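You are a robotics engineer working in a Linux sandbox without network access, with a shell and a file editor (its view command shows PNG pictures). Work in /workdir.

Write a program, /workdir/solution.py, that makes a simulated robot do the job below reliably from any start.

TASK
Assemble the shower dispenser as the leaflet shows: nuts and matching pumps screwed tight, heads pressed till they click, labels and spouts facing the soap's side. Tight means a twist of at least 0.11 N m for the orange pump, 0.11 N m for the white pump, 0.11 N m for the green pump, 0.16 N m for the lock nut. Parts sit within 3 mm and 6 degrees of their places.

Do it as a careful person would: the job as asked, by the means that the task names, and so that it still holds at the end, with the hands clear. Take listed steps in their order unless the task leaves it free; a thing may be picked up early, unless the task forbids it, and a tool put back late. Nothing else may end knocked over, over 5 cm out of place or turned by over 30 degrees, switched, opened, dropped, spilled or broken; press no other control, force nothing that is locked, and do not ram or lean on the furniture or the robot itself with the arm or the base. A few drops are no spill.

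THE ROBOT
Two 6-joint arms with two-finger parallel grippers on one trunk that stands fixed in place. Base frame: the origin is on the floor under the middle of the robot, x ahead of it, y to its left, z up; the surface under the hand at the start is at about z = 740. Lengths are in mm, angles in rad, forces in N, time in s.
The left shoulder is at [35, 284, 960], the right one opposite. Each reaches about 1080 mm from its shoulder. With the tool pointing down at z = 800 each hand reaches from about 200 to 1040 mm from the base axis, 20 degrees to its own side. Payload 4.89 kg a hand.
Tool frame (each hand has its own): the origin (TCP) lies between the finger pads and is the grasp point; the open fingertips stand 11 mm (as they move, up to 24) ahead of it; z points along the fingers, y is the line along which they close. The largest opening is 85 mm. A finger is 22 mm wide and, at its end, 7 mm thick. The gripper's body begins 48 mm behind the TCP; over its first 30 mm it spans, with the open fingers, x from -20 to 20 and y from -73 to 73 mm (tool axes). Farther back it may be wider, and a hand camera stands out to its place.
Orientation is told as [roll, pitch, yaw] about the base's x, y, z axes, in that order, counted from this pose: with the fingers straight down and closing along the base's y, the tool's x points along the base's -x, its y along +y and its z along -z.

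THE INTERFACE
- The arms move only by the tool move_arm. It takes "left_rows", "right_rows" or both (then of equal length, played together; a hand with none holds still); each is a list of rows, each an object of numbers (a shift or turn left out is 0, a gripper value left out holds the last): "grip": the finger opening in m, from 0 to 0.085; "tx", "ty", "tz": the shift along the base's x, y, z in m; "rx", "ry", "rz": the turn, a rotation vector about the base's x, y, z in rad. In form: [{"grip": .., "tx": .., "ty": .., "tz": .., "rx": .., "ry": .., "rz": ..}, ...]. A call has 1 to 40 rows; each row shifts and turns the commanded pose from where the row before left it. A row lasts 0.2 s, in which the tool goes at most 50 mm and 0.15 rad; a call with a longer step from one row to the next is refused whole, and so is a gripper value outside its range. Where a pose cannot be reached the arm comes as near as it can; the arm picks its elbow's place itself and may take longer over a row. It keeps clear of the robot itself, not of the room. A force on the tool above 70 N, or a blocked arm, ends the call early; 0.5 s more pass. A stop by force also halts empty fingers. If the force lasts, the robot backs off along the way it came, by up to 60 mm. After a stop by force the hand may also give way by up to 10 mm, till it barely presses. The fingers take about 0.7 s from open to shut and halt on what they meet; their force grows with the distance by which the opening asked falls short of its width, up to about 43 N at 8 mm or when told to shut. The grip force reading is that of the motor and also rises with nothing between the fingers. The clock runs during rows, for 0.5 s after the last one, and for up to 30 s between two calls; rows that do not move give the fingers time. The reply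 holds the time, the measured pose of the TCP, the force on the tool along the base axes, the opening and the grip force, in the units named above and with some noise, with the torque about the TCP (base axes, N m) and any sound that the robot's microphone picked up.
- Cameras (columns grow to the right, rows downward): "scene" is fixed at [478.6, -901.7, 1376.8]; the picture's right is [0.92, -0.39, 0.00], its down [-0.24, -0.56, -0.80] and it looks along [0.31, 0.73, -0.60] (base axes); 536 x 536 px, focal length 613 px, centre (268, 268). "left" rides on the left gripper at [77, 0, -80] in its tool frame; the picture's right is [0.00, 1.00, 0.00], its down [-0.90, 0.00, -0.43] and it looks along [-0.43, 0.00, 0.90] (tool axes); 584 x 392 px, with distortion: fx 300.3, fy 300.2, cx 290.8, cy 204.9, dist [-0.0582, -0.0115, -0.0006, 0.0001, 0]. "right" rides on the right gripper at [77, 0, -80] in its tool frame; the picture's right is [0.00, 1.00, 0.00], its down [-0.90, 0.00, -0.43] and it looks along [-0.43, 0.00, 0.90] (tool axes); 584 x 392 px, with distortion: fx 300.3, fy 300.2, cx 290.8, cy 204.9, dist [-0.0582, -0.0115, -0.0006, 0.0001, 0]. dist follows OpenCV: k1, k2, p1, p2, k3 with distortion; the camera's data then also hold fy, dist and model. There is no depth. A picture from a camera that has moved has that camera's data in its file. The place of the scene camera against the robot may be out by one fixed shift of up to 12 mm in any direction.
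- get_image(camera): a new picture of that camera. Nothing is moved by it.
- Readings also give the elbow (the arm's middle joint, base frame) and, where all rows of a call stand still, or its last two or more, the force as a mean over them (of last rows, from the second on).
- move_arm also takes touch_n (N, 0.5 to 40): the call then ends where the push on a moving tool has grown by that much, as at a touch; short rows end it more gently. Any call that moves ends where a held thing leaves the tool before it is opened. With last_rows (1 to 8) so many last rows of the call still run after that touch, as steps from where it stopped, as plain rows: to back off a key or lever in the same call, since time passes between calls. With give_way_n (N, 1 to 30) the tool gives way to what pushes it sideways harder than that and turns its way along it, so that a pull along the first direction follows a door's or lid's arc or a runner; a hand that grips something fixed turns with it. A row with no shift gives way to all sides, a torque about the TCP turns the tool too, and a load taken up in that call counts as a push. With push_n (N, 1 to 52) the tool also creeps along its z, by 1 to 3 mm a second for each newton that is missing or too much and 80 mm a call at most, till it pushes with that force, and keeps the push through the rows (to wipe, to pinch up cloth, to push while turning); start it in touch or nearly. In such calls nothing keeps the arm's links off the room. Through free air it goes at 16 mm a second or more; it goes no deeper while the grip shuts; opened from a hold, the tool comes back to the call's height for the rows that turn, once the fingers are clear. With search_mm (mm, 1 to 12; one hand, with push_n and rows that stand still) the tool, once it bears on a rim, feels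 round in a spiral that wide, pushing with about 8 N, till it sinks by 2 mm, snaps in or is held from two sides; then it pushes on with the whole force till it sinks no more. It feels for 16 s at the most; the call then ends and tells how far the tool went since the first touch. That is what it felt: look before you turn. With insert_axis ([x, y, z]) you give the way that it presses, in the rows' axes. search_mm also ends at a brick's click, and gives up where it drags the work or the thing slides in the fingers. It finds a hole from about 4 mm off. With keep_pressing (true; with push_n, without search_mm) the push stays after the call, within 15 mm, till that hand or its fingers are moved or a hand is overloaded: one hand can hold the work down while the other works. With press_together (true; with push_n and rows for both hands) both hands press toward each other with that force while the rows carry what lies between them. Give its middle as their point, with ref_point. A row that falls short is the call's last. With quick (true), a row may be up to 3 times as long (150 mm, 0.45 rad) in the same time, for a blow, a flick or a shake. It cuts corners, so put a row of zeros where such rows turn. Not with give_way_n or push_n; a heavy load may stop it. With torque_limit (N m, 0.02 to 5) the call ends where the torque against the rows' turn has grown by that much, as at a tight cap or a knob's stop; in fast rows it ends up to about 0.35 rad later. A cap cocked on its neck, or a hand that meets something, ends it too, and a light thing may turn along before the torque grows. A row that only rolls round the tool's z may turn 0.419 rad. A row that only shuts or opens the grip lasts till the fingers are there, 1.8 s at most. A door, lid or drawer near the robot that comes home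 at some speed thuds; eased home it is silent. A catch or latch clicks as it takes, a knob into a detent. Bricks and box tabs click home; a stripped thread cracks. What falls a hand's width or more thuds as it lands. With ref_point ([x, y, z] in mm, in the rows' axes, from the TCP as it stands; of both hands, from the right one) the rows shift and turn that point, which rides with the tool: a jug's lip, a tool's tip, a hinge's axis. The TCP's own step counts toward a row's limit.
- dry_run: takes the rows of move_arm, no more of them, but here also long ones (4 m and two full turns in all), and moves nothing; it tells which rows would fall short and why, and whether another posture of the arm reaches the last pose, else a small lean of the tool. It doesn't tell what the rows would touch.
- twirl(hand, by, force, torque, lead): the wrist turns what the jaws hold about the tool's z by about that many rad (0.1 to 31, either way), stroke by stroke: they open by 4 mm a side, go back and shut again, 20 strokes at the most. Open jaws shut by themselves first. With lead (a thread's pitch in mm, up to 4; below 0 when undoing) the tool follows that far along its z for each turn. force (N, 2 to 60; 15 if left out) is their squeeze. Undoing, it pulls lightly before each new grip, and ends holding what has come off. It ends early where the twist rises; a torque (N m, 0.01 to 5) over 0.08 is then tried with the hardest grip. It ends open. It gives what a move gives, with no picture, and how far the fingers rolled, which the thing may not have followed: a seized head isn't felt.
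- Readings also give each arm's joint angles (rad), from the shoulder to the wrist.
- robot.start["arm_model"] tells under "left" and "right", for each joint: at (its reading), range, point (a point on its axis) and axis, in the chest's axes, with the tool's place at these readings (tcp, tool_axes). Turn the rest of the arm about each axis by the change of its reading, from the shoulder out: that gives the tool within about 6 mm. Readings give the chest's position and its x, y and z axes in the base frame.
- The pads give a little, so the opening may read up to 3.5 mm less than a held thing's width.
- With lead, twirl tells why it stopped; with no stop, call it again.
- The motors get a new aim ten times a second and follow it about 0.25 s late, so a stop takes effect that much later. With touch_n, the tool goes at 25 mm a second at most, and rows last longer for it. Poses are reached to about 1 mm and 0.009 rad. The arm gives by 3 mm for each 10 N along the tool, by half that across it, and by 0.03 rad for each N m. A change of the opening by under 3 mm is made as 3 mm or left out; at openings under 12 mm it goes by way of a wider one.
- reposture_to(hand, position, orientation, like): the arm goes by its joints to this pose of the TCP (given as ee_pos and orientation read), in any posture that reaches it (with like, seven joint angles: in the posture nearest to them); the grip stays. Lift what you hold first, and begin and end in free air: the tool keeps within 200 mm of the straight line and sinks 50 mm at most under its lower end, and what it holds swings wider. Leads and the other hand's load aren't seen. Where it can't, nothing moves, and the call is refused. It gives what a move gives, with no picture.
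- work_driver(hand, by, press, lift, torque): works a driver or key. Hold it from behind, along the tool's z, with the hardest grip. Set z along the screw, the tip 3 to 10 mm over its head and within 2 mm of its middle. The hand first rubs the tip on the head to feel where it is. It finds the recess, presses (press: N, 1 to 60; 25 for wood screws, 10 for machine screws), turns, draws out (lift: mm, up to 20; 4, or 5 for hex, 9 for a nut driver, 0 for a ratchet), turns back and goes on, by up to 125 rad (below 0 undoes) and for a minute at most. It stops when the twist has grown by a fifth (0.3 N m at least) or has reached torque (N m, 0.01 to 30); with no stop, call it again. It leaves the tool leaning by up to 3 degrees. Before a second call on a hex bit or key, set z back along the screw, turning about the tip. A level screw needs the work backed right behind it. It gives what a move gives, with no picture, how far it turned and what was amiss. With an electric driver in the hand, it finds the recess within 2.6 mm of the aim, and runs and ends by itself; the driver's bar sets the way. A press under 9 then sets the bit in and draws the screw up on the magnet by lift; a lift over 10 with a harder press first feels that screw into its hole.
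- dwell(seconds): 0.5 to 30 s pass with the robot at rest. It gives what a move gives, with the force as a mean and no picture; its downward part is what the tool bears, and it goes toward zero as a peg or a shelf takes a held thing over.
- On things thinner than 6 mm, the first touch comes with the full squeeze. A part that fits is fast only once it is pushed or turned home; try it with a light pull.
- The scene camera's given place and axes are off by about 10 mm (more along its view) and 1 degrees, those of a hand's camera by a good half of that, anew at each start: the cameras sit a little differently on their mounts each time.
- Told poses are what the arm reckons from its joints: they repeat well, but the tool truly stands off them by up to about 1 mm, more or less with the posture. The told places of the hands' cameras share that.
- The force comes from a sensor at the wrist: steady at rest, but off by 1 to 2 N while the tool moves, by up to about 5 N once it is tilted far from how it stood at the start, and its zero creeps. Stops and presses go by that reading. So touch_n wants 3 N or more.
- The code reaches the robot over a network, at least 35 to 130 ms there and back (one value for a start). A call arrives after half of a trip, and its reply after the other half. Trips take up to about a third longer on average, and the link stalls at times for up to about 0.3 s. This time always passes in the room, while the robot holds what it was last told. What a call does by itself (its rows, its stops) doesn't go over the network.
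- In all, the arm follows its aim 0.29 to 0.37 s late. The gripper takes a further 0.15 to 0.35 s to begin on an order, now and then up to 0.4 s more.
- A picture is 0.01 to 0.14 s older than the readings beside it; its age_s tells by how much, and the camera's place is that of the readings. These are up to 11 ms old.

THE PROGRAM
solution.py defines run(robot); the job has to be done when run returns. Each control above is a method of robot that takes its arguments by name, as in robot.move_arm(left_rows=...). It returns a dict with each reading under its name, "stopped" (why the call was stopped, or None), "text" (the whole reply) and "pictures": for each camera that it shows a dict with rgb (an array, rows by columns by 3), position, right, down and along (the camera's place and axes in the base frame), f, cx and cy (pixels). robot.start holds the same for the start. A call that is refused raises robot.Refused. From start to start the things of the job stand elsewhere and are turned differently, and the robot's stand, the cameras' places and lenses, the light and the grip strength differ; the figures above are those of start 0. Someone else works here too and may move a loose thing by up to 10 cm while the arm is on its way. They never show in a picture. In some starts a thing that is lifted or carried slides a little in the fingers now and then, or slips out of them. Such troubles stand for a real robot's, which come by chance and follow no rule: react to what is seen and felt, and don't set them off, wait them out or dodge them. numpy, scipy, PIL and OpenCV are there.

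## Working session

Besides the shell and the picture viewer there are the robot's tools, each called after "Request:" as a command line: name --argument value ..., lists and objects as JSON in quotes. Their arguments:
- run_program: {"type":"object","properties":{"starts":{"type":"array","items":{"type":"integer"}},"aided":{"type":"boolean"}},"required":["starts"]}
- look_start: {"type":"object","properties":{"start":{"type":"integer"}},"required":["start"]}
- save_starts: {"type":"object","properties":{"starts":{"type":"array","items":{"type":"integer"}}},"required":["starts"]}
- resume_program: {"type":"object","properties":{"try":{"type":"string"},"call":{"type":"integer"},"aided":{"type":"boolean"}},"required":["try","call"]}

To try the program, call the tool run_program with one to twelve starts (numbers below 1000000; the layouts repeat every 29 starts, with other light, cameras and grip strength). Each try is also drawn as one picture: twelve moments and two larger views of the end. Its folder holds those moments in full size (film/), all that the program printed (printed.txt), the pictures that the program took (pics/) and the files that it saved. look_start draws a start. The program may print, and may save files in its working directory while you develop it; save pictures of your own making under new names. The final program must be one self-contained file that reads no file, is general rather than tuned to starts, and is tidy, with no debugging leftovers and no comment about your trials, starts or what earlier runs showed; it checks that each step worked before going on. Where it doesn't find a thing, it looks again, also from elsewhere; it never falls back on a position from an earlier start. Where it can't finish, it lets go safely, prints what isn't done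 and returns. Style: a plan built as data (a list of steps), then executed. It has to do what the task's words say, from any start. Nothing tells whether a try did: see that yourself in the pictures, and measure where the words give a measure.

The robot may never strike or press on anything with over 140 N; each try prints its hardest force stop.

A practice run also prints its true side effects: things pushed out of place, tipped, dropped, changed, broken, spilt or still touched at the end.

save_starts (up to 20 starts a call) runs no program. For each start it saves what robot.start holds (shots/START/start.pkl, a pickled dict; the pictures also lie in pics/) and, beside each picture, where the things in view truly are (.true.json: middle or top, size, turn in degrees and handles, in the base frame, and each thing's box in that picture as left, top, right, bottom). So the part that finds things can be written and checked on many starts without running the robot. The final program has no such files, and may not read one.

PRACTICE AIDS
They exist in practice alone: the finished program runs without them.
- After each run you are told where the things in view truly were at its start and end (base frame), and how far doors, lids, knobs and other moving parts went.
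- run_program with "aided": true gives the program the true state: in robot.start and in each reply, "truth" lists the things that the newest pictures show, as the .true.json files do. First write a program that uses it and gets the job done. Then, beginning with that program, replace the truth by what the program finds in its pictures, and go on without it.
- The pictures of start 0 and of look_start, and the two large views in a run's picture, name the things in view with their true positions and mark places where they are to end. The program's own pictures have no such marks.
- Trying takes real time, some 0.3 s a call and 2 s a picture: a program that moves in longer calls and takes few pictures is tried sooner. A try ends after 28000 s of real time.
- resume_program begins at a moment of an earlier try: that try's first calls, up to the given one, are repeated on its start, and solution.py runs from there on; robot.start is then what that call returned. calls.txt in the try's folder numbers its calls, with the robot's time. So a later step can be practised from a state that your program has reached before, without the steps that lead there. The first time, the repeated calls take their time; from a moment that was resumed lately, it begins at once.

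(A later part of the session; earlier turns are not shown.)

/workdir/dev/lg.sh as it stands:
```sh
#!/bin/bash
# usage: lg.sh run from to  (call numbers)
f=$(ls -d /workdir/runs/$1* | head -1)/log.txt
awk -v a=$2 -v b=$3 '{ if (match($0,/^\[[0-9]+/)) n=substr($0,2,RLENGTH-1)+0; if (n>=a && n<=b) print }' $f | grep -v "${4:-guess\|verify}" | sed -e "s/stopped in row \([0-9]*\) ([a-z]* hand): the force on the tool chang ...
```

View /workdir/pics/m.png

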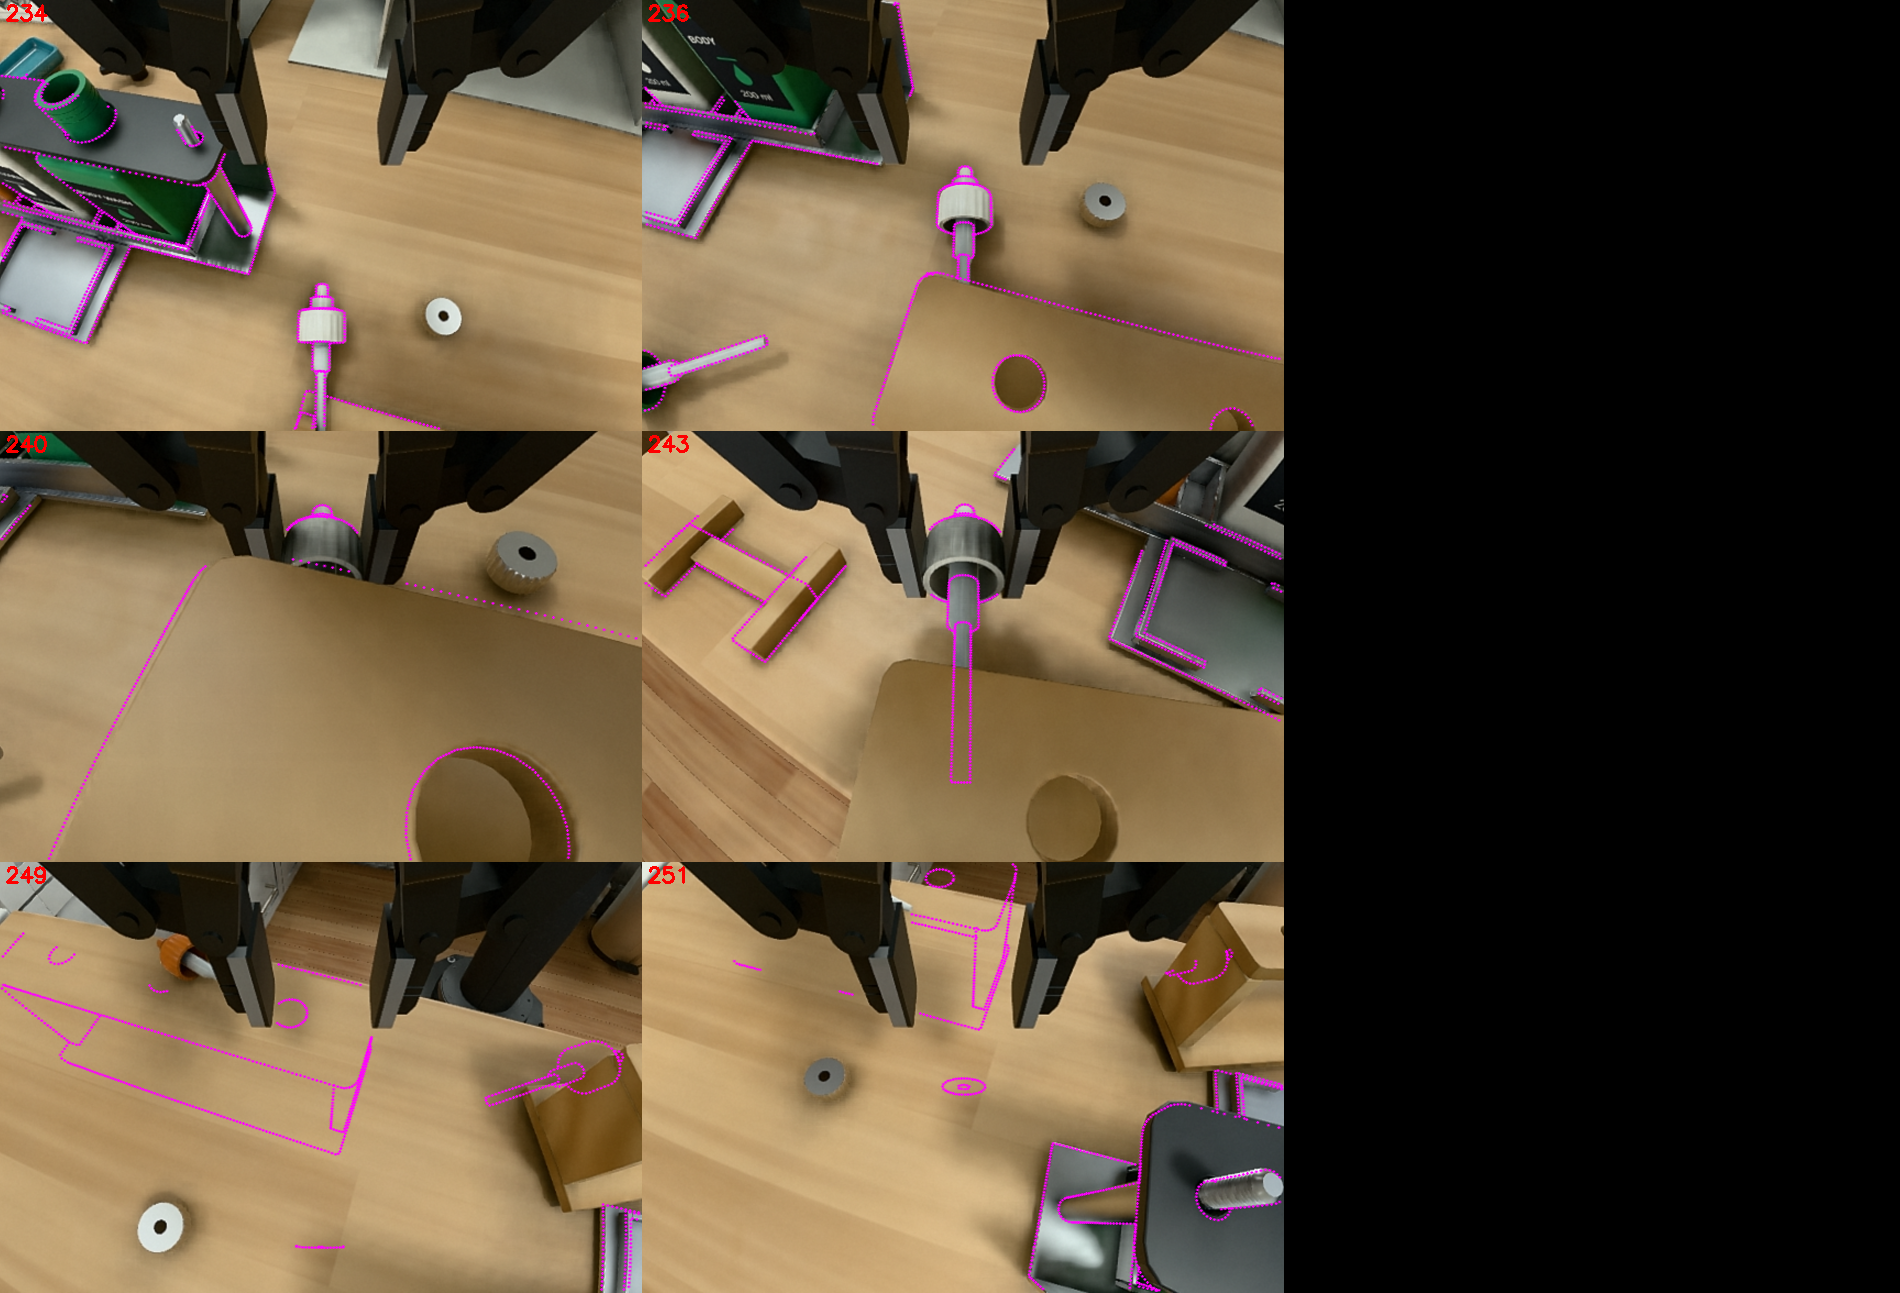

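```bash
cd /workdir; cat src/g_z_find.py; cat src/c_solid.py
```

```text
# ---------------------------------------------------------------- finding things

CELL = 2.5
WORK_AREA = ((540, 1220), (-800, 560))
HUES = {"orange", "green", "pink", "teal"}  # colours that nothing in the background has
FALL = 220.0  # how far to the side a falling thing gets


def ramp(values, low, high):
    return np.clip((values - low) / (high - low), 0, 1)


def plane(area, height=0.0, cell=CELL):
    x, y = np.meshgrid(*(np.arange(low, high + cell / 2, cell) for low, high in area), indexing="ij")
    return np.stack([x, y, np.full_like(x, TABLE + height)], -1)


def table_colour(views):
    """The table's colour as it would show if no channel were overexposed."""
    points = plane(((700, 950), (-500, 300)), cell=5)
    pixels = 1 + np.vstack([view.smooth[at][view.free[at]] for view in views for at in [view.index(view.project(points))]])
    wooden = pixels[pixels[:, 0] > 1.25 * pixels[:, 2]]
    sound = wooden[wooden[:, 0] <= max(250, np.percentile(wooden[:, 0], 10))]
    return np.median(sound / sound[:, 1:2], 0) * np.median(wooden[:, 1])


def tints(pixels, wood):
    """How well these pixels match each named colour, judged against the colour of the table."""
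    light = np.log((pixels + 8) / (wood + 8))
    red, blue = light[..., 0] - light[..., 1] + 0.19, light[..., 2] - light[..., 1] - 0.27
    level, pale = light.mean(-1), ramp(blue, -0.19, -0.1)
    tinted = pale * ramp(-pixels.min(-1), -245, -232)
    pink, teal = tinted * ramp(red + 0.7 * blue, 0.04, 0.1), tinted * ramp(-red, 0.05, 0.13)
    grey = pale * (1 - pink) * (1 - teal)
    return {"orange": ramp(red, 0.29, 0.41), "green": (1 - pale) * ramp(-red, 0.05, 0.17), "pink": pink, "teal": teal,
            "steel": grey, "white": grey * ramp(level, -0.5, -0.15), "black": pale * ramp(-level, 0.2, 0.55)}


def creases(view):
    """Where the brightness changes sharply."""
    light = np.log(view.smooth.mean(2) + 20)
    return ramp(np.hypot(*np.gradient(light)), 0.01, 0.06)


def nearest(views, shape, pose, bodies):
    """The few views that show a thing at this pose largest."""
    middle, points = carry(pose, shape.middle), carry(pose, shape.points[::len(shape.points) // 23 + 1])
    views = [view for view in views if in_sight(view, points, bodies).mean() > 0.45]
    return sorted(views, key=lambda view: np.linalg.norm(view.eye - middle))[:4]


class Finder:
    """Finds things on the table in a set of views. What is known already is masked out."""

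    def __init__(self, views, world):
        self.views, self.world = views, world
        self.maps = [{name: (255 * values).astype(np.uint8)
                      for name, values in {**tints(view.smooth, view.wood), "creased": creases(view)}.items()}
                     for view in views]
        self.unexplained = [view.free.copy() for view in views]
        for thing in world.placed():
            self.mask(thing)

    def mask(self, thing):
        for view, unexplained in zip(self.views, self.unexplained):
            unexplained &= ~view.cover([solid for solid in thing.kind.shape.solids if not solid.blends], thing.pose)

    def votes(self, height, colours):
        """For each cell of a level plane, the share of the views in which it has each of these colours."""
        points = plane(WORK_AREA, height).astype(np.float32)
        total, count = np.zeros((len(colours), *points.shape[:2]), np.float32), 0.02
        for view, maps, unexplained in zip(self.views, self.maps, self.unexplained):
            at = view.index(view.project(points, view.pose.astype(np.float32)))
            weight = unexplained[at] * (300 / np.linalg.norm(points - view.eye, axis=-1)) ** 3
            total += [weight * np.max([maps[name][at] for name in colour.split()], 0) / 255 for colour in colours]
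            count = count + weight
        return dict(zip(colours, (total / count).astype(np.float32)))

    def guesses(self, kind, rest, number):
        """The poses at which the colours best match a thing that lies so, and how well."""
        solids = [solid for solid in kind.shape.solids if solid.colour]
        parts = set()
        for solid in solids:
            heights = carry(rest, solid.points)[:, 2]
            levels = (heights.min() + 5, heights.max() - 4) if np.ptp(heights) > 40 else (heights.mean(),)
            parts |= {(3 * round(level / 3), solid.colour) for level in levels}
        votes = {height: self.votes(height, [c for h, c in parts if h == height]) for height in dict(parts)}
        radius = CELL * (np.linalg.norm(carry(rest, kind.shape.points)[:, :2], axis=1).max() // CELL + 5)
        span = 2 * np.pi / (1 if abs(rest[2, 2]) < 0.9 else 4 if kind.labelled else kind.turns)
        yaws = np.linspace(0, span, int(span * radius / 8) + 1, endpoint=False)
        scores = 1
        for height, colour in parts:
            layers = []
            for yaw in yaws:
                local = carry(inverse(shift(z=TABLE) @ turn(z=yaw) @ rest), plane([(-radius, radius)] * 2, height))
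                gaps = np.array([solid.gap(local) for solid in solids])
                gap = gaps[[solid.colour == colour for solid in solids]].min(0)
                inside, around = gap < 1, (gaps.min(0) > 3) & (gap < 11)
                kernel = inside / max(inside.sum(), 1) - around / max(around.sum(), 1)
                layers.append(cv2.filter2D(votes[height][colour], -1, kernel.astype(np.float32)))
            scores = scores * (np.array(layers).clip(0) + 0.01) ** (1 / len(parts))
        points = plane(WORK_AREA)
        scores *= (points[..., 0] < self.world.wall_at(points[..., 1]) - 18) & (points[..., 1] > self.world.side)
        found = []
        for _ in range(number):
            turned, *cell = np.unravel_index(scores.argmax(), scores.shape)
            place = points[tuple(cell)]
            found.append((scores.max(), shift(*place) @ turn(z=yaws[turned]) @ rest))
            alike = abs((yaws - yaws[turned] + span / 2) % span - span / 2) < 0.4 + 4 / radius
            scores[alike[:, None, None] & (np.linalg.norm(points - place, axis=-1) < 15)] = 0
        return found

    def evidence(self, colours, points):
        """For each point and view, from -100 to 100: how much the pixel there speaks for a thing of these colours."""
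        top = plane(WORK_AREA, cell=4)
        top = top[(top[..., 0] < self.world.wall_at(top[..., 1]) - 10) & (top[..., 1] > self.world.side)]
        layers = []
        for view, maps, unexplained in zip(self.views, self.maps, self.unexplained):
            bare = np.zeros(view.free.shape, np.uint8)
            bare[view.index(view.project(top))] = 1
            bare = unexplained & (cv2.morphologyEx(bare, cv2.MORPH_CLOSE, np.ones((9, 9), np.uint8)) > 0)
            alike, telling = (np.max([maps[colour] for colour in some], 0) / 255 for some in (colours, colours & HUES or colours))
            worth = np.where(bare, 2 * alike - 1, view.free * (telling - 0.3) * (1 if colours & HUES else 0.1))
            worth = (100 * cv2.GaussianBlur(worth, (0, 0), 1.5)).astype(np.int8)
            layers.append(worth[view.index(view.project(points, view.pose.astype(np.float32)))])
        return np.stack(layers, -1)

    def tumbles(self, shape, near):
        """Poses of any kind round this point in which a thing best covers the pixels of its colours."""
        random, cell = np.random.default_rng(0), 3.0
        area = [(middle - FALL, middle + FALL) for middle in near[:2]]
        points = np.stack([plane(area, height, cell) for height in np.arange(-3, 160, cell)], 2).astype(np.float32)
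        evidence = self.evidence(shape.colours, points)
        behind = points[..., 0] > self.world.wall_at(points[..., 1]) - 10  # the stands are pale, and not solid
        evidence[behind] -= 15
        evidence[self.world.gaps(np.pad(points[..., None, :], [(0, 0)] * 4 + [(0, 1)])) < np.where(behind, -50, -3)] = -100
        evidence[:, :, 0] = -100
        skin, normals = shape.skin(200, random)
        eyes = np.array([view.eye for view in self.views])

        def cover(places, turns):
            turns = turns.transpose(0, 2, 1)
            cells = ((skin @ turns + places[:, None] - points[0, 0, 0]) / cell).round().astype(int)
            facing = abs(normals @ turns @ unit(eyes - places[:, None]).transpose(0, 2, 1))
            return (evidence[tuple(cells.clip(0, np.array(behind.shape) - 1).T)].swapaxes(0, 1) * facing).mean((1, 2)) / 50

        odds = evidence.mean(-1).clip(0.01).ravel() ** 3
        places = points.reshape(-1, 3)[random.choice(len(odds), 2000, p=odds / odds.sum())]
        turns = Rotation.random(len(places), random).as_matrix()
        scores = cover(places, turns)
        places, turns, scores = (values[np.argsort(-scores)[:200]] for values in (places, turns, scores))
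        for size in np.geomspace(30, 1, 250):
            steps = size * random.normal(size=(len(places), 6)) * (random.random((len(places), 6)) < 0.4)
            tried = (places + np.einsum("nij,nj->ni", turns, steps[:, :3]),
                     turns @ Rotation.from_rotvec(steps[:, 3:] / shape.radii).as_matrix())
            new = cover(*tried)
            better = new > scores
            places[better], turns[better], scores[better] = tried[0][better], tried[1][better], new[better]
        found = []
        for number in np.argsort(-scores):
            pose = shift(*places[number]) @ turn(*Rotation.from_matrix(turns[number]).as_rotvec()) @ shift(*-shape.middle)
            if all(shape.gaps(other, carry_spheres(pose, shape.spheres)[0]).max() > 8 for other in found):
                found.append(pose)
        return found[:14]

    def fit(self, kind, pose, reach):
        bodies = self.world.bodies()
        return kind.fit(pose, nearest(self.views, kind.shape, pose, bodies), reach, bodies)

    def match(self, kind, rests):
        """The best pose for a thing of this kind that rests on the table, and the share of its edges that were found."""
        guesses = sorted((guess for rest in rests for guess in self.guesses(kind, rest, 6)), key=lambda g: -g[0])
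        best, result = 0.0, (None, 0.0)
        for score, pose in guesses:
            if score > max(0.1, 0.6 * guesses[0][0]) and result[1] < 0.88:
                pose, share = self.fit(kind, pose, 5.0)
                note("  guess", kind.name, pose[:3, 3].round(), round(score, 2), round(share, 2))
                if share + score / 2 > best:
                    best, result = share + score / 2, (pose, share)
        return result

    def rematch(self, thing, seats):
        """The same for a thing that was lost: it may be where it was, in one of these seats, or have fallen any way."""
        kind = thing.kind
        fits = [self.match(kind, kind.rests), self.fit(kind, thing.last, 2.0)]
        if kind.grasps and max(share for _, share in fits) < 0.88:
            def refined(guess):
                return self.fit(kind, self.fit(kind, kind.righted(guess), 5.0)[0], 2.0)

            tumbles = self.tumbles(kind.shape, thing.last[:3, 3])
            guesses = [*seats, *tumbles, *(levelled(pose, kind.shape.middle) for pose in tumbles)]
            best = sorted(map(refined, guesses), key=lambda fit: -fit[1])[:3]
            pose, share = max(best + [refined(pose @ kind.shape.flip) for pose, _ in best], key=lambda fit: fit[1])
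            note("  tumble", kind.name, pose[:3, 3].round(), pose[:3, 2].round(2), round(share, 2), [round(s, 2) for _, s in fits])
            if share > kind.clear:
                fits.append((kind.righted(pose), share - 0.05))
        return max(fits, key=lambda fit: fit[1])

    def find(self, things, seats=()):
        """Gives these things the poses at which they show, the clearest first. `seats` are pairs of name and pose."""
        for doubt in (0.0, 0.15):
            for thing in [thing for thing in things if thing.pose is None]:
                kind = thing.kind
                if thing.last is None:
                    pose, share = self.match(kind, kind.rests if doubt else kind.rests[:1])
                else:
                    pose, share = self.rematch(thing, [seat for name, seat in seats if name == kind.name])
                if share > kind.clear or share > kind.clear - doubt and (thing.last is None or distance(pose, thing.last) < FALL):
                    self.world.place(thing, pose)
                    self.mask(thing)

    def bounds(self):
        """Where the pale stands at the back begin, for each y, and where the pale side table begins."""
        grey = (self.votes(0, ["steel"])["steel"] > 0.4).astype(np.uint8)
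        grey = cv2.morphologyEx(grey, cv2.MORPH_CLOSE, np.ones((3, 3), np.uint8))
        wide, deep = (cv2.morphologyEx(grey, cv2.MORPH_OPEN, np.ones(size, np.uint8)) > 0 for size in ((9, 61), (91, 9)))
        x, y, _ = np.moveaxis(plane(WORK_AREA), -1, 0)
        rack = self.world.rack.pose[:3, 3]
        side = y[deep & (x < rack[0]) & (y < rack[1] - 200)].max(initial=-np.inf)
        front = np.where(wide & (x > rack[0] + 90) & (y > side + 20), x, np.inf).min(0)
        stands = np.isfinite(front)
        front = np.interp(y[0], y[0, stands], front[stands]) if stands.any() else x[-1]
        return (y[0], ndimage.minimum_filter1d(front, 33)), side


def label_evidence(thing, views, bodies):
    """For each side of a bottle, how much darker its middle is than its upper rim; nan where no view shows it."""
    spots = np.array([(x, -24.3, z) for z in (92, 70, 60, 50, 40, 30) for x in (-13, -10, 10, 13)])
    evidence = np.full(4, np.nan)
    for side in range(4):
        pose = thing.pose @ turn(z=side * np.pi / 2)
        points, differences = carry(pose, spots), []
        for view in views:
            seen = in_sight(view, points, bodies)
            if unit(view.eye - points[0]) @ -pose[:3, 1] > 0.25 and seen[:4].sum() > 1 and seen[4:].sum() > 7:
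                light = np.log(view.smooth[view.index(view.project(points))].max(1) + 15)
                differences.append(np.median(light[:4][seen[:4]]) - np.median(light[4:][seen[4:]]))
        if differences:
            evidence[side] = np.median(differences)
    return evidence


# ---------------------------------------------------------------- shapes

FAR = 25.0  # larger gaps are all alike


def outline(length, width, corner, z, x=0.0, y=0.0):
    """A closed rectangle with round corners, level at height z."""
    points = []
    for quarter, (sx, sy) in enumerate(((1, 1), (-1, 1), (-1, -1), (1, -1))):
        for angle in (quarter + np.linspace(0, 1, 7 if corner else 1)) * np.pi / 2:
            points.append((x + sx * (length / 2 - corner) + corner * np.cos(angle),
                           y + sy * (width / 2 - corner) + corner * np.sin(angle), z))
    return np.array(points + points[:1])


def ring(diameter, z, x=0.0, y=0.0):
    return outline(diameter, diameter, diameter / 2, z, x, y)


class Solid:
    """An upright block with round corners and, by `edge`, a rounded top and bottom."""

    def __init__(self, length, width, bottom, top, corner=0.0, edge=0.0, x=0.0, y=0.0, colour=None, traced=True,
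                 blends=False):
        self.middle = np.array([x, y, (bottom + top) / 2])
        self.half = np.array([length, width, top - bottom]) / 2
        self.corner, self.colour = corner, colour
        self.traced = traced  # its outline shows as an edge
        self.blends = blends  # it looks like the table, and things may lie on it
        layers = []
        for angle in np.linspace(0, np.pi / 2, 4 if edge else 1):
            inset, rise = edge * (1 - np.cos(angle)), edge * (1 - np.sin(angle))
            for z in (bottom + rise, top - rise):
                layers.append(outline(length - 2 * inset, width - 2 * inset, max(corner - inset, 0), z, x, y))
        self.points = np.unique(np.vstack(layers).round(4), axis=0)
        self.faces = np.unique(ConvexHull(self.points).equations.round(3), axis=0)

    def gap(self, points):
        """The signed distance of points, given in the solid's frame."""
        def outside(a, b):
            return np.hypot(a.clip(0), b.clip(0)) + np.maximum(a, b).clip(max=0)

        x, y, z = np.moveaxis(abs(points - self.middle) - self.half, -1, 0)
        return outside(outside(x + self.corner, y + self.corner) - self.corner, z)

    def samples(self):
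        """Points that fill the solid evenly."""
        axes = [np.linspace(-half, half, int(half / 7) + 2) for half in self.half]
        grid = np.stack(np.meshgrid(*axes), -1).reshape(-1, 3)
        return self.middle + grid - unit(grid * (1, 1, 0)) * self.gap(self.middle + grid).clip(0)[:, None]

    def hides(self, eye, points):
        """Which points lie behind or inside this solid as seen from the eye."""
        rays = points - eye
        radius = np.linalg.norm(self.half)
        near = np.flatnonzero(np.linalg.norm(np.cross(unit(rays), self.middle - eye), axis=1) < radius)
        hidden = np.zeros(len(points), bool)
        if len(near):
            speed = rays[near] @ self.faces[:, :3].T
            speed[abs(speed) < 1e-9] = 1e-9
            time = -(self.faces[:, :3] @ eye + self.faces[:, 3] + 0.35) / speed
            enter = np.where(speed < 0, time, 0).max(1)
            hidden[near] = enter < np.where(speed > 0, time, 1).min(1).clip(max=1)
        return hidden


def cylinder(diameter, bottom, top, **more):
    return Solid(diameter, diameter, bottom, top, corner=diameter / 2, **more)


class Shape:
    """Solids, and the curves on them that show as edges besides their outlines."""

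    def __init__(self, solids, curves=()):
        self.solids, self.curves = solids, curves
        corners = np.vstack([solid.points for solid in solids])
        self.low, self.high = corners.min(0), corners.max(0)
        self.middle = (self.low + self.high) / 2
        self.points = np.vstack([solid.samples() for solid in solids])
        self.spheres = np.pad(self.points, ((0, 0), (0, 1)))
        self.radii = np.linalg.norm(np.cross((corners - self.middle)[:, None], np.eye(3)), axis=-1).max(0)
        self.flip = shift(*solids[0].middle) @ turn(y=np.pi) @ shift(*-solids[0].middle)  # end for end
        self.colours = {colour for solid in solids for colour in (solid.colour or "").split()}

    def skin(self, count, random):
        """Points spread over the surface, counted from the middle, and the normals there."""
        hulls = [ConvexHull(solid.points) for solid in self.solids]
        corners = np.vstack([hull.points[hull.simplices] for hull in hulls]) - self.middle
        areas = np.linalg.norm(np.cross(corners[:, 1] - corners[:, 0], corners[:, 2] - corners[:, 0]), axis=1)
        chosen = np.searchsorted(np.cumsum(areas), (np.arange(count) + 0.5) / count * areas.sum())
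        return (np.einsum("nk,nkj->nj", random.dirichlet(np.ones(3), count), corners[chosen]),
                np.vstack([hull.equations[:, :3] for hull in hulls])[chosen])

    def gaps(self, pose, spheres):
        """How far each sphere is from the shape at this pose; FAR where it is nowhere near."""
        gaps = np.full(len(spheres), FAR)
        corners = carry(pose, list(itertools.product(*zip(self.low, self.high))))
        near = np.arange(len(spheres))
        for axis in (1, 0, 2):
            at, reach = spheres[near, axis], spheres[near, 3] + FAR
            near = near[(at > corners[:, axis].min() - reach) & (at < corners[:, axis].max() + reach)]
        if len(near):
            local = carry(inverse(pose), spheres[near, :3])
            gaps[near] = np.min([solid.gap(local) for solid in self.solids], 0) - spheres[near, 3]
        return gaps
```

```bash
cd /workdir; grep -n "press the head\|push \|inspect head\|lowered\|take head\|gripped head\|Mishap" runs/034_start215/log.txt | grep -v "move_arm" | tail -32 | cut -c1-200; echo; dev/lg.sh 034_start216 240 345 "verify\|guess" | cut -c1-250
```

```text
263:[422 1481s] take head left tilts 0.0 0.0 width 23.8 to [804. -31. 884.]
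266:[430 1505s] gripped head 24.1 [ 0.6 -0.3  0. ] [-0.07  0.34  0.24]
272:[438 1521s] lowered [ 0.67 -0.37  6.3 ]
273:[439 1523s] push 15 [804.4 -31.6 920.2] 0.8 [-0.3  0.  14.8] None
274:[440 1524s] push 25 [804.3 -31.4 918.5] 2.4 [-0.7  0.2 23.5] None
275:[441 1526s] push 35 [805.7 -32.  913.6] 7.4 [ 1.2 -0.7 28.8] None
277:[447 1536s] push 15 [803.7 -31.6 932.4] 1.1 [-2.4  0.3 14.9] None
279:[448 1537s] push 25 [802.3 -31.8 929.2] 4.5 [-7.7  1.3 20.1] snap
281:[453 1549s] inspect head 2 [0.5  0.84 0.  ] [0. 0. 0.] 0.92
282:[453 1549s] ===== press press the head at x = 0 mm of the rack
283:[453 1549s] take head left tilts 0.0 0.0 width 23.8 to [686.  11. 740.]
286:[460 1561s] gripped head 23.7 [ 0.5 -0.3  0.1] [-0.38 -0.15 -0.46]
289:[468 1577s] take head right tilts 0.0 0.0 width 23.8 to [ 801. -103.  884.]
292:[476 1601s] gripped head 23.7 [-0.4 -0.3 -0.1] [ 0.11 -0.18 -0.06]
298:[484 1616s] lowered [0.47 0.34 5.5 ]
299:[485 1618s] push 15 [ 801.8 -103.5  919.3] 1.1 [-2.7  0.1 13.9] None
300:[486 1619s] push 25 [ 802.2 -103.6  917.8] 2.6 [-4.4  0.  24.5] None
302:[487 1620s] push 35 [ 802.3 -104.   913.3] 7.1 [-6.4 -1.9 33.8] snap
304:[492 1628s] inspect head 2 [0.59 0.18 0.  ] [ 0.    0.   -0.02] 0.89
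305:[492 1628s] ===== press press the head at x = 72 mm of the rack
306:[492 1628s] take head left tilts 0.0 0.0 width 23.8 to [686.  11. 740.]
309:[500 1650s] gripped head 23.7 [ 0.3  0.1 -0.2] [ 0.05  0.17 -0.06]
312:[508 1665s] take head right tilts 0.0 0.0 width 23.8 to [ 799. -175.  884.]
315:[516 1689s] gripped head 23.7 [-0.2 -0.2  0.3] [ 0.43 -0.28  0.24]
321:[524 1703s] lowered [0.14 0.1  6.1 ]
322:[525 1705s] push 15 [ 798.6 -175.7  920. ] 0.8 [-3.7 -1.1 15. ] None
323:[526 1706s] push 25 [ 799.6 -175.2  918.1] 2.9 [-4.  -0.5 23.2] None
325:[527 1708s] push 35 [ 799.7 -175.2  912.9] 7.9 [-2.9 -1.3 31. ] snap
327:[532 1715s] inspect head 2 [0.27 1.58 0.  ] [ 0.    0.   -0.02] 0.82
337:[548 1756s] lowered [ 0.13 -0.14  0.1 ]
346:Mishap: the soap slipped out of the fingers
363:[630 1922s] lowered [ 0.31 -0.71 -0.5 ]

[240 939s] feel touch8[ 0.26 -0.09 2.61] [1.1 0.1 0.5]
[242 942s] take white pump left tilts 0.79 0.79 width 28.4 to [796. -67. 866.]
[247 962s] measure white pump 2 [ 3.31 -2.66 2.26] [-0.03 0.01 -0.01] 0.91
[249 966s] feel None [ 0.69 -0.54 0.09] [-0.9 -0.5 1.6]
[250 968s] gripped white pump 28.1 [-0.8 -0.5 2. ] [-0.06 0.83 -0.31]
[254 975s] seen white pump [-0.53 0.61 0.44] [-0. 0. 0.] 0.87 apart 0.55 
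[256 979s] seen white pump [-0.05 0.22 -0.11] [-0. 0.02 0. ] 0.87 apart 0.25 
[256 979s] measure rack 2 [0.03 0.06 0. ] [0. 0. 0.] 0.85
[256 979s] mate [ 0.08 -0.22 0. ] 0.87
[258 987s] feel touch27[-0.27 -0.15 18.75] [ 1. -0.4 1.2]
[258 987s] lowered [-0.3 -0.13 15.75]
[264 998s] measure rack 2 [-0.21 -0.48 0. ] [ 0. 0. -0.] 0.91
[266 1001s] feel None [-0.16 -0.18 0.06] [-0.8 -0.1 -0.2]
[267 1003s] gripped white pump 28.1 [-0.9 0.1 0.1] [-0.07 -0.23 -0.16]
[268 1004s] feel touch3 [-0.16 -0.18 9.16] [-0.9 0.1 0.7]
[269 1070s] twirl {'hand': 'left', 'by': 29.33531978391897, 'force': 15, 'torque': 0.16, 'lead': 3.6} -> [796.9, -68.3, 900.8] [-0.007, 0.0, 3.138] 42.2 {'fingers rolled'
[269 1070s] twirled 17.46
[270 1134s] twirl {'hand': 'left', 'by': 31.0, 'force': 15, 'torque': 0.16, 'lead': 3.6} -> [795.9, -68.4, 902.4] [-0.008, 0.012, 3.131] 42.2 {'fingers rolled': 15.708, '
[270 1134s] twirled 19.06
[271 1198s] twirl {'hand': 'left', 'by': 31.0, 'force': 15, 'torque': 0.16, 'lead': 3.6} -> [796.6, -67.5, 902.8] [-0.011, 0.005, 3.126] 42.2 {'fingers rolled': 15.708, '
[271 1198s] twirled 19.46
[272 1254s] twirl {'hand': 'left', 'by': 31.0, 'force': 15, 'torque': 0.16, 'lead': 3.6} -> [795.8, -69.2, 902.9] [0.051, -0.009, -0.007] 14.1 {'fingers rolled': 9.425, '
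[272 1254s] twirled 19.56
[277 1261s] measure rack 2 [ 0.37 -0.35 0. ] [ 0. 0. -0.] 0.91
[277 1261s] inspect white pump 2 [-0.14 0.77 0. ] [0. 0. 0.] 0.82
Mishap: the white pump is not screwed tight
[331 1368s] measure rack 2 [0.4 0.03 0. ] [0. 0. 0.] 0.9
[333 1372s] feel None [ 0.3 -0.35 0.66] [-0.4 -0.2 0.6]
[334 1374s] gripped white pump 28.1 [-0.6 -0.9 0.9] [-0.4 -0.36 -0.76]
[335 1375s] feel touch3 [ 0.3 -0.45 9.66] [-0.4 -1. 0.7]
[336 1405s] twirl {'hand': 'left', 'by': 6.0, 'force': 15, 'torque': 0.16, 'lead': 3.6} -> [797.3, -68.4, 878.1] [0.0, -0.007, 0.031] 42.2 {'fingers rolled': 6.004, 'stro
[336 1405s] twirled -2.24
[337 1418s] twirl {'hand': 'left', 'by': 6.0, 'force': 15, 'torque': 0.16, 'lead': 0.0} -> [797.4, -68.5, 878.1] [0.0, -0.007, -0.241] 42.2 {'fingers rolled': 0.105, 'str
[337 1418s] twirled -2.24
[342 1424s] measure rack 2 [ 0.18 -0.2 0. ] [ 0. 0. -0.] 0.88
[342 1424s] inspect white pump 2 [-0.87 0.03 0. ] [0. 0. 0.] 0.92
[342 1424s] ===== screw screw the green pump at x = 72 mm of the rack
[342 1424s] take green pump right tilts 0.25 0.26 width 28.4 to [687. 39. 754.]
```

```bash
cd /workdir; dev/lg.sh 034_start221 420 520 "verify\|guess" | cut -c1-200; echo; dev/lg.sh 034_start220 370 667 "verify\|guess" | cut -c1-200; echo; dev/lg.sh 034_start215 540 640 "verify\|guess" | cut -c1-200
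```

```text
[422 1486s] seen head [ 0.01 -0.03 -0.02] [ 0. 0. -0.01] 0.8 apart 0.11 
[424 1489s] seen head [-0.1 0.07 -0.11] [-0. -0. 0.] 0.79 apart 0.12 
[424 1489s] measure rack 2 [0.56 0.16 0. ] [ 0. 0. -0.] 0.88
[424 1489s] mate [ 0.53 -0.77 0. ] 0.72
[426 1493s] feel touch9[0.07 0.04 9.3 ] [ 0.8 1.3 -0.7]
[426 1493s] lowered [0.05 0.02 6.3 ]
[427 1495s] push 15 [ 794.2 -137.4 920.5] 1.0 [-2.8 0. 15.1] None
[428 1496s] push 25 [ 795.2 -137.4 918.7] 3.0 [-2.5 0.1 23.2] None
[429 1498s] push 35 [ 796.6 -137. 915. ] 7.0 [-0.6 -0.5 30.6] None
[430 1500s] push 45 [ 796.6 -137.2 900.5] 21.1 [ 0.1 -1. 29.3] None
[435 1509s] feel touch7[-0.9 0.2 11.7] [-0.6 1. 0.8]
[436 1510s] push 15 [ 792.7 -137.1 932. ] 1.3 [-6.6 0.4 15.3] None
[437 1512s] move_arm {'push_n': 25} -> [792.4, -137.0, 929.6] [0.002, 0.01, -0.009] 0.0 {'heard': 'snap'}
[437 1512s] push 25 [ 792.4 -137. 929.6] 3.7 [-8.9 -0.4 22. ] snap
[442 1519s] measure rack 2 [0.02 0.01 0. ] [0. 0. 0.] 0.8
[442 1519s] inspect head 2 [0.38 1.77 0. ] [ 0. 0. -0.11] 0.82
Mishap: the head does not sit right
[496 1629s] measure rack 2 [ 0.08 -0.2 0. ] [ 0. 0. -0.] 0.88
[498 1633s] feel None [0.08 0.03 0.56] [0.1 0.8 0.5]
[499 1634s] gripped head 23.6 [0.2 0.5 1. ] [-0.07 -0.08 -0.56]
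[500 1636s] feel touch3[ 0.08 -0.07 9.56] [0.5 0.6 0.9]
[501 1638s] move_arm {'torque_limit': 0.05} -> [795.4, -136.9, 915.4] [0.003, 0.0, 0.19] 23.6 {'stopped': 'stopped in row 5 (right hand): the torque grew by the amount as
[502 1639s] push 15 [ 795.6 -136.8 915.4] 0.2 [-2.7 0.2 15.1] None
[503 1641s] push 25 [ 795.7 -136.7 915.2] 0.4 [-4.4 0.1 24.2] None
[504 1642s] push 35 [ 795.8 -136.6 912.3] 3.1 [-4.4 0.3 30.6] None
[505 1644s] push 45 [ 796.7 -136.3 899.6] 15.9 [-2.8 -0.2 30.1] None
[510 1653s] feel touch7[ 0. 0.3 12.3] [0.1 0.8 0.7]
[511 1654s] push 15 [ 795.5 -136.5 927.5] 0.2 [-1.8 0.4 14.8] None
[512 1656s] push 25 [ 795.8 -136.3 927.4] 0.6 [-3.8 -0.5 26. ] None
[513 1657s] push 35 [ 795.8 -136.2 927.3] 0.7 [-5.2 -0.6 35.6] None
[514 1659s] push 45 [ 795.6 -136.2 927.2] 0.7 [-4.9 0.1 44.4] None
[515 1660s] push 52 [ 795.3 -136.1 926.9] 0.9 [-6.1 -0.8 51.6] None
[520 1668s] measure rack 2 [-0.31 -0.12 0. ] [ 0. 0. -0.] 0.83
[520 1668s] inspect head 2 [0.16 0.38 0. ] [0. 0. 0.12] 0.9
[520 1668s] ===== lay lay the dish at x = 0 mm of the rack
[520 1668s] take dish left tilts 0.28 0.28 width 74.2 to [728. -64. 746.]

[371 1415s] seen dish [ 1.05 0.21 -0.67] [ 0. 0.01 -0. ] 0.86 apart 0.31 
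[371 1415s] measure rack 2 [-0.05 0.08 0. ] [ 0. 0. -0.] 0.71
[373 1420s] feel touch10[0.65 0.05 2.8 ] [ 0.6 -0.5 1.3]
[373 1420s] lowered [ 0.63 0.07 -0.2 ]
[378 1426s] measure rack 2 [ 0.5 -0.45 0. ] [0. 0. 0.] 0.76
[378 1426s] inspect dish 2 [ 0.15 -0.51 0. ] [ 0. 0. -0.01] 0.95
[378 1426s] ===== lay lay the soap at x = 0 mm of the rack
[378 1426s] take soap left tilts 0.28 0.28 width 60.8 to [786. 50. 750.]
[382 1437s] measure soap 2 [-0.33 0.22 0. ] [0. 0. 0.] 0.9
[384 1441s] feel None [ 0.29 0.56 -0.03] [-0.2 -0.3 0.3]
[385 1443s] gripped soap 61.9 [-0.6 -0.3 0.5] [-0.22 0.56 -0.11]
[388 1447s] move_arm {} -> [915.1, 81.1, 906.4] [-0.002, -0.283, -0.01] 50.7 {'stopped': 'stopped in row 9 (left hand): the held thing left the tool; the commanded pose i
Mishap: the soap slipped out of the fingers
[440 1547s] found soap (([918. , 80.9, 740. ]), 94)
[440 1547s] take soap left tilts 0.28 0.28 width 60.8 to [786. 51. 750.]
[444 1559s] measure soap 2 [-0.73 -0.05 0. ] [0. 0. 0.] 0.9
[446 1563s] feel None [-0.25 0.16 0.47] [-0.1 -0.8 1.3]
[447 1564s] gripped soap 61.9 [-0.4 -0.4 1.9] [ 0.11 0.18 -0.83]
[452 1577s] seen soap [2.52 0.37 3.57] [-0. 0.08 0. ] 0.8 apart 3.57 SLID
[455 1588s] seen soap [3.31 0.09 4.4 ] [0. 0.12 0. ] 0.96 apart 4.54 SLID
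[457 1592s] feel touch10[ 0.69 -0.34 7.9 ] [-0.2 -0.9 0.2]
[459 1595s] take soap left tilts 0.28 0.28 width 60.8 to [786. 51. 750.]
[463 1604s] measure soap 2 [1.62 0.06 0. ] [0. 0. 0.] 0.92
[465 1607s] feel None [0.13 0.22 0.17] [-0.4 -0.7 0.8]
[466 1609s] gripped soap 61.9 [-0.4 -0.5 1.3] [-0.1 0.11 0.16]
[471 1621s] seen soap [ 1.72 -0.06 -1.22] [ 0. 0.03 -0. ] 0.82 apart 0.48 
[473 1626s] seen soap [ 1.53 -0.14 -0.96] [ 0. 0.02 -0. ] 0.91 apart 0.52 
[473 1626s] measure rack 2 [ 0.17 -0.05 0. ] [ 0. 0. -0.] 0.78
[475 1632s] feel touch12[0.74 0.32 2.6 ] [ 0.7 -0.5 2.1]
[475 1632s] lowered [ 0.8 0.42 -0.4 ]
[480 1638s] measure rack 2 [-1.45 -0.36 0. ] [ 0. 0. -0.] 0.76
[480 1638s] inspect soap 2 [ 0.32 -3.05 -0. ] [0. 0. 0.] 0.99
Mishap: the soap does not sit right
[532 1738s] take soap left tilts 0.28 0.28 width 60.8 to [786. 50. 750.]
[536 1748s] measure rack 2 [-0.4 -0.26 0. ] [0. 0. 0.] 0.72
[538 1752s] feel None [-0.03 0.37 -0.23] [ 0.5 -0.6 1. ]
[539 1753s] gripped soap 61.9 [ 0.9 -0.4 1.7] [ 0.02 -0.37 0.13]
[543 1760s] seen soap [-0.39 -0.05 -0.58] [ 0. 0.07 -0. ] 0.88 apart 1.07 SLID
[545 1768s] seen soap [-0.38 0.09 -0.63] [-0. 0.07 0. ] 0.93 apart 1.16 SLID
[547 1771s] feel touch8 [0.08 0.68 5.22] [-0.1 1.1 1.5]
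[549 1775s] take soap left tilts 0.28 0.28 width 60.8 to [786. 50. 750.]
[553 1784s] measure soap 2 [1.06 1.42 0. ] [ 0. 0. -0.] 0.67
[555 1788s] feel None [-0.18 0.05 0.47] [-0.1 0.7 1.2]
[556 1790s] gripped soap 61.9 [0.3 0.5 0.6] [-0.02 -0.1 -0.07]
[560 1797s] seen soap [ 0.07 0.03 -0.66] [-0. 0.09 0. ] 0.83 apart 1.03 SLID
[562 1804s] seen soap [ 0.28 0.18 -1.03] [-0. 0.11 0. ] 0.94 apart 1.23 SLID
[564 1808s] feel touch8 [-0.1 -0.12 6.09] [0.2 0.6 0.9]
[566 1812s] take soap right tilts 0.14 0.14 width 60.8 to [831. -69. 740.]
[571 1832s] measure soap 2 [ 0.31 -0.18 0. ] [ 0. 0. -0.01] 0.95
[573 1835s] feel None [ 0.69 -0.35 -0.08] [-1. -0.1 0.7]
[574 1837s] gripped soap 61.9 [-0.8 -0.2 0.6] [-0.07 -0.68 0.47]
[576 1839s] move_arm {} -> [833.7, -66.3, 796.7] [-0.004, 0.143, 1.038] 51.3 {'stopped': 'stopped in row 4 (right hand): the held thing left the tool; the commanded pose 
Mishap: the soap slipped out of the fingers
[627 1934s] found soap (([830. , -72.7, 740. ]), 149)
[627 1934s] take soap right tilts 0.14 0.14 width 60.8 to [831. -69. 740.]
[632 1953s] measure soap 2 [-0.42 -0. 0. ] [ 0. 0. -0.] 0.95
[634 1957s] feel None [-0.03 -0.44 0.52] [-1.1 -0.4 0.7]
[635 1958s] gripped soap 61.9 [-1.1 -0.6 0.5] [ 0.42 -0.2 -0.17]
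[639 1962s] seen soap [-0.54 -0.01 -0.03] [ 0. 0.01 -0. ] 0.71 apart 0.49 
[641 1966s] feel touch8[0.17 0.22 3.6 ] [-0.8 -0.9 0.6]
[643 1970s] take soap left tilts 0.28 0.28 width 60.8 to [786. 50. 750.]
[648 1991s] measure soap 2 [-0.05 0.22 0. ] [0. 0. 0.] 0.7
[650 1995s] feel None [ 0.76 0.43 -0.13] [0.1 1. 0.3]
[651 1996s] gripped soap 61.9 [-0.2 1.2 1.4] [-0.34 0.32 -0.29]
[655 2004s] seen soap [ 1.34 0.11 -0.71] [ 0. 0.01 -0. ] 0.9 apart 0.55 
[657 2009s] seen soap [ 1.74 0.14 -1.36] [ 0. 0.01 -0. ] 0.92 apart 0.52 
[657 2009s] measure rack 2 [-0.44 -0.15 0. ] [0. 0. 0.] 0.83
[659 2014s] feel touch11[0.45 0.12 2.7 ] [0.7 0.1 1.4]
[659 2014s] lowered [ 0.56 0.21 -0.3 ]
[664 2020s] measure rack 2 [ 0.28 -0.09 0. ] [0. 0. 0.] 0.77
[664 2020s] inspect soap 2 [ 0.24 -0.51 -0. ] [0. 0. 0.] 1.0

[540 1737s] gripped dish 74.8 [ 0.4 1.1 -1. ] [-0.2 -0.06 -0.7 ]
[544 1746s] seen dish [-0.44 0. -0.08] [-0. -0.01 0. ] 0.8 apart 0.34 
[546 1752s] seen dish [-0.02 -0.15 -0.32] [-0. 0.01 0. ] 0.91 apart 0.26 
[546 1752s] measure rack 2 [-0.29 -0.66 0. ] [0. 0. 0.] 0.84
[548 1756s] feel touch10[ 0.21 -0.19 3.1 ] [0.3 1.5 0.1]
[548 1756s] lowered [ 0.13 -0.14 0.1 ]
[553 1762s] measure rack 2 [-0.14 -0.15 0. ] [0. 0. 0.] 0.81
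[553 1762s] inspect dish 2 [ 0.24 -0.07 0. ] [ 0. 0. -0.] 0.8
[553 1762s] ===== lay lay the soap at x = 0 mm of the rack
[553 1762s] take soap left tilts 0.28 0.28 width 60.8 to [ 735. -101. 750.]
[557 1772s] measure soap 2 [ 0.12 -0.37 0. ] [ 0. 0. -0.01] 0.9
[559 1776s] feel None [0.79 0.28 0.17] [0.6 0.1 0. ]
[560 1777s] gripped soap 62.0 [0.5 0.7 0.7] [-0.47 0.84 -0.25]
[563 1781s] move_arm {} -> [781.2, 136.0, 913.1] [0.002, -0.279, -0.585] 50.8 {'heard': 'thud', 'stopped': 'stopped in row 10 (left hand): the held thing left the tool; t
Mishap: the soap slipped out of the fingers
[615 1877s] tumble soap [780. 135. 741.] [-0.09 0.07 0.99] 0.79 [0.76, 0.15]
[615 1877s] found soap (([779.3, 136. , 740. ]), 57)
[615 1877s] take soap left tilts 0.28 0.28 width 60.8 to [ 735. -101. 750.]
[619 1899s] measure soap 2 [ 0.05 -0.26 0. ] [ 0. 0. -0.01] 0.9
[621 1902s] feel None [ 0.02 -0.28 -0.43] [0.6 0.2 0.5]
[622 1904s] gripped soap 62.0 [0.8 0. 0.9] [-0.13 -0.22 0.17]
[626 1912s] seen soap [ 0.61 -0.04 -0.96] [-0. 0.01 0. ] 0.96 apart 0.15 
[628 1917s] seen soap [ 0.4 -0.06 -0.76] [0. 0.01 0. ] 0.99 apart 0.16 
[628 1917s] measure rack 2 [-0.31 -0.3 0. ] [0. 0. 0.] 0.75
[630 1922s] feel touch12[ 0.34 -0.56 2.5 ] [0.7 0.9 0.2]
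[630 1922s] lowered [ 0.31 -0.71 -0.5 ]
[635 1927s] measure rack 2 [ 0.29 -0.18 0. ] [0. 0. 0.] 0.85
[635 1927s] inspect soap 2 [ 0.45 -0.17 -0. ] [ 0. 0. -0.01] 1.0
```

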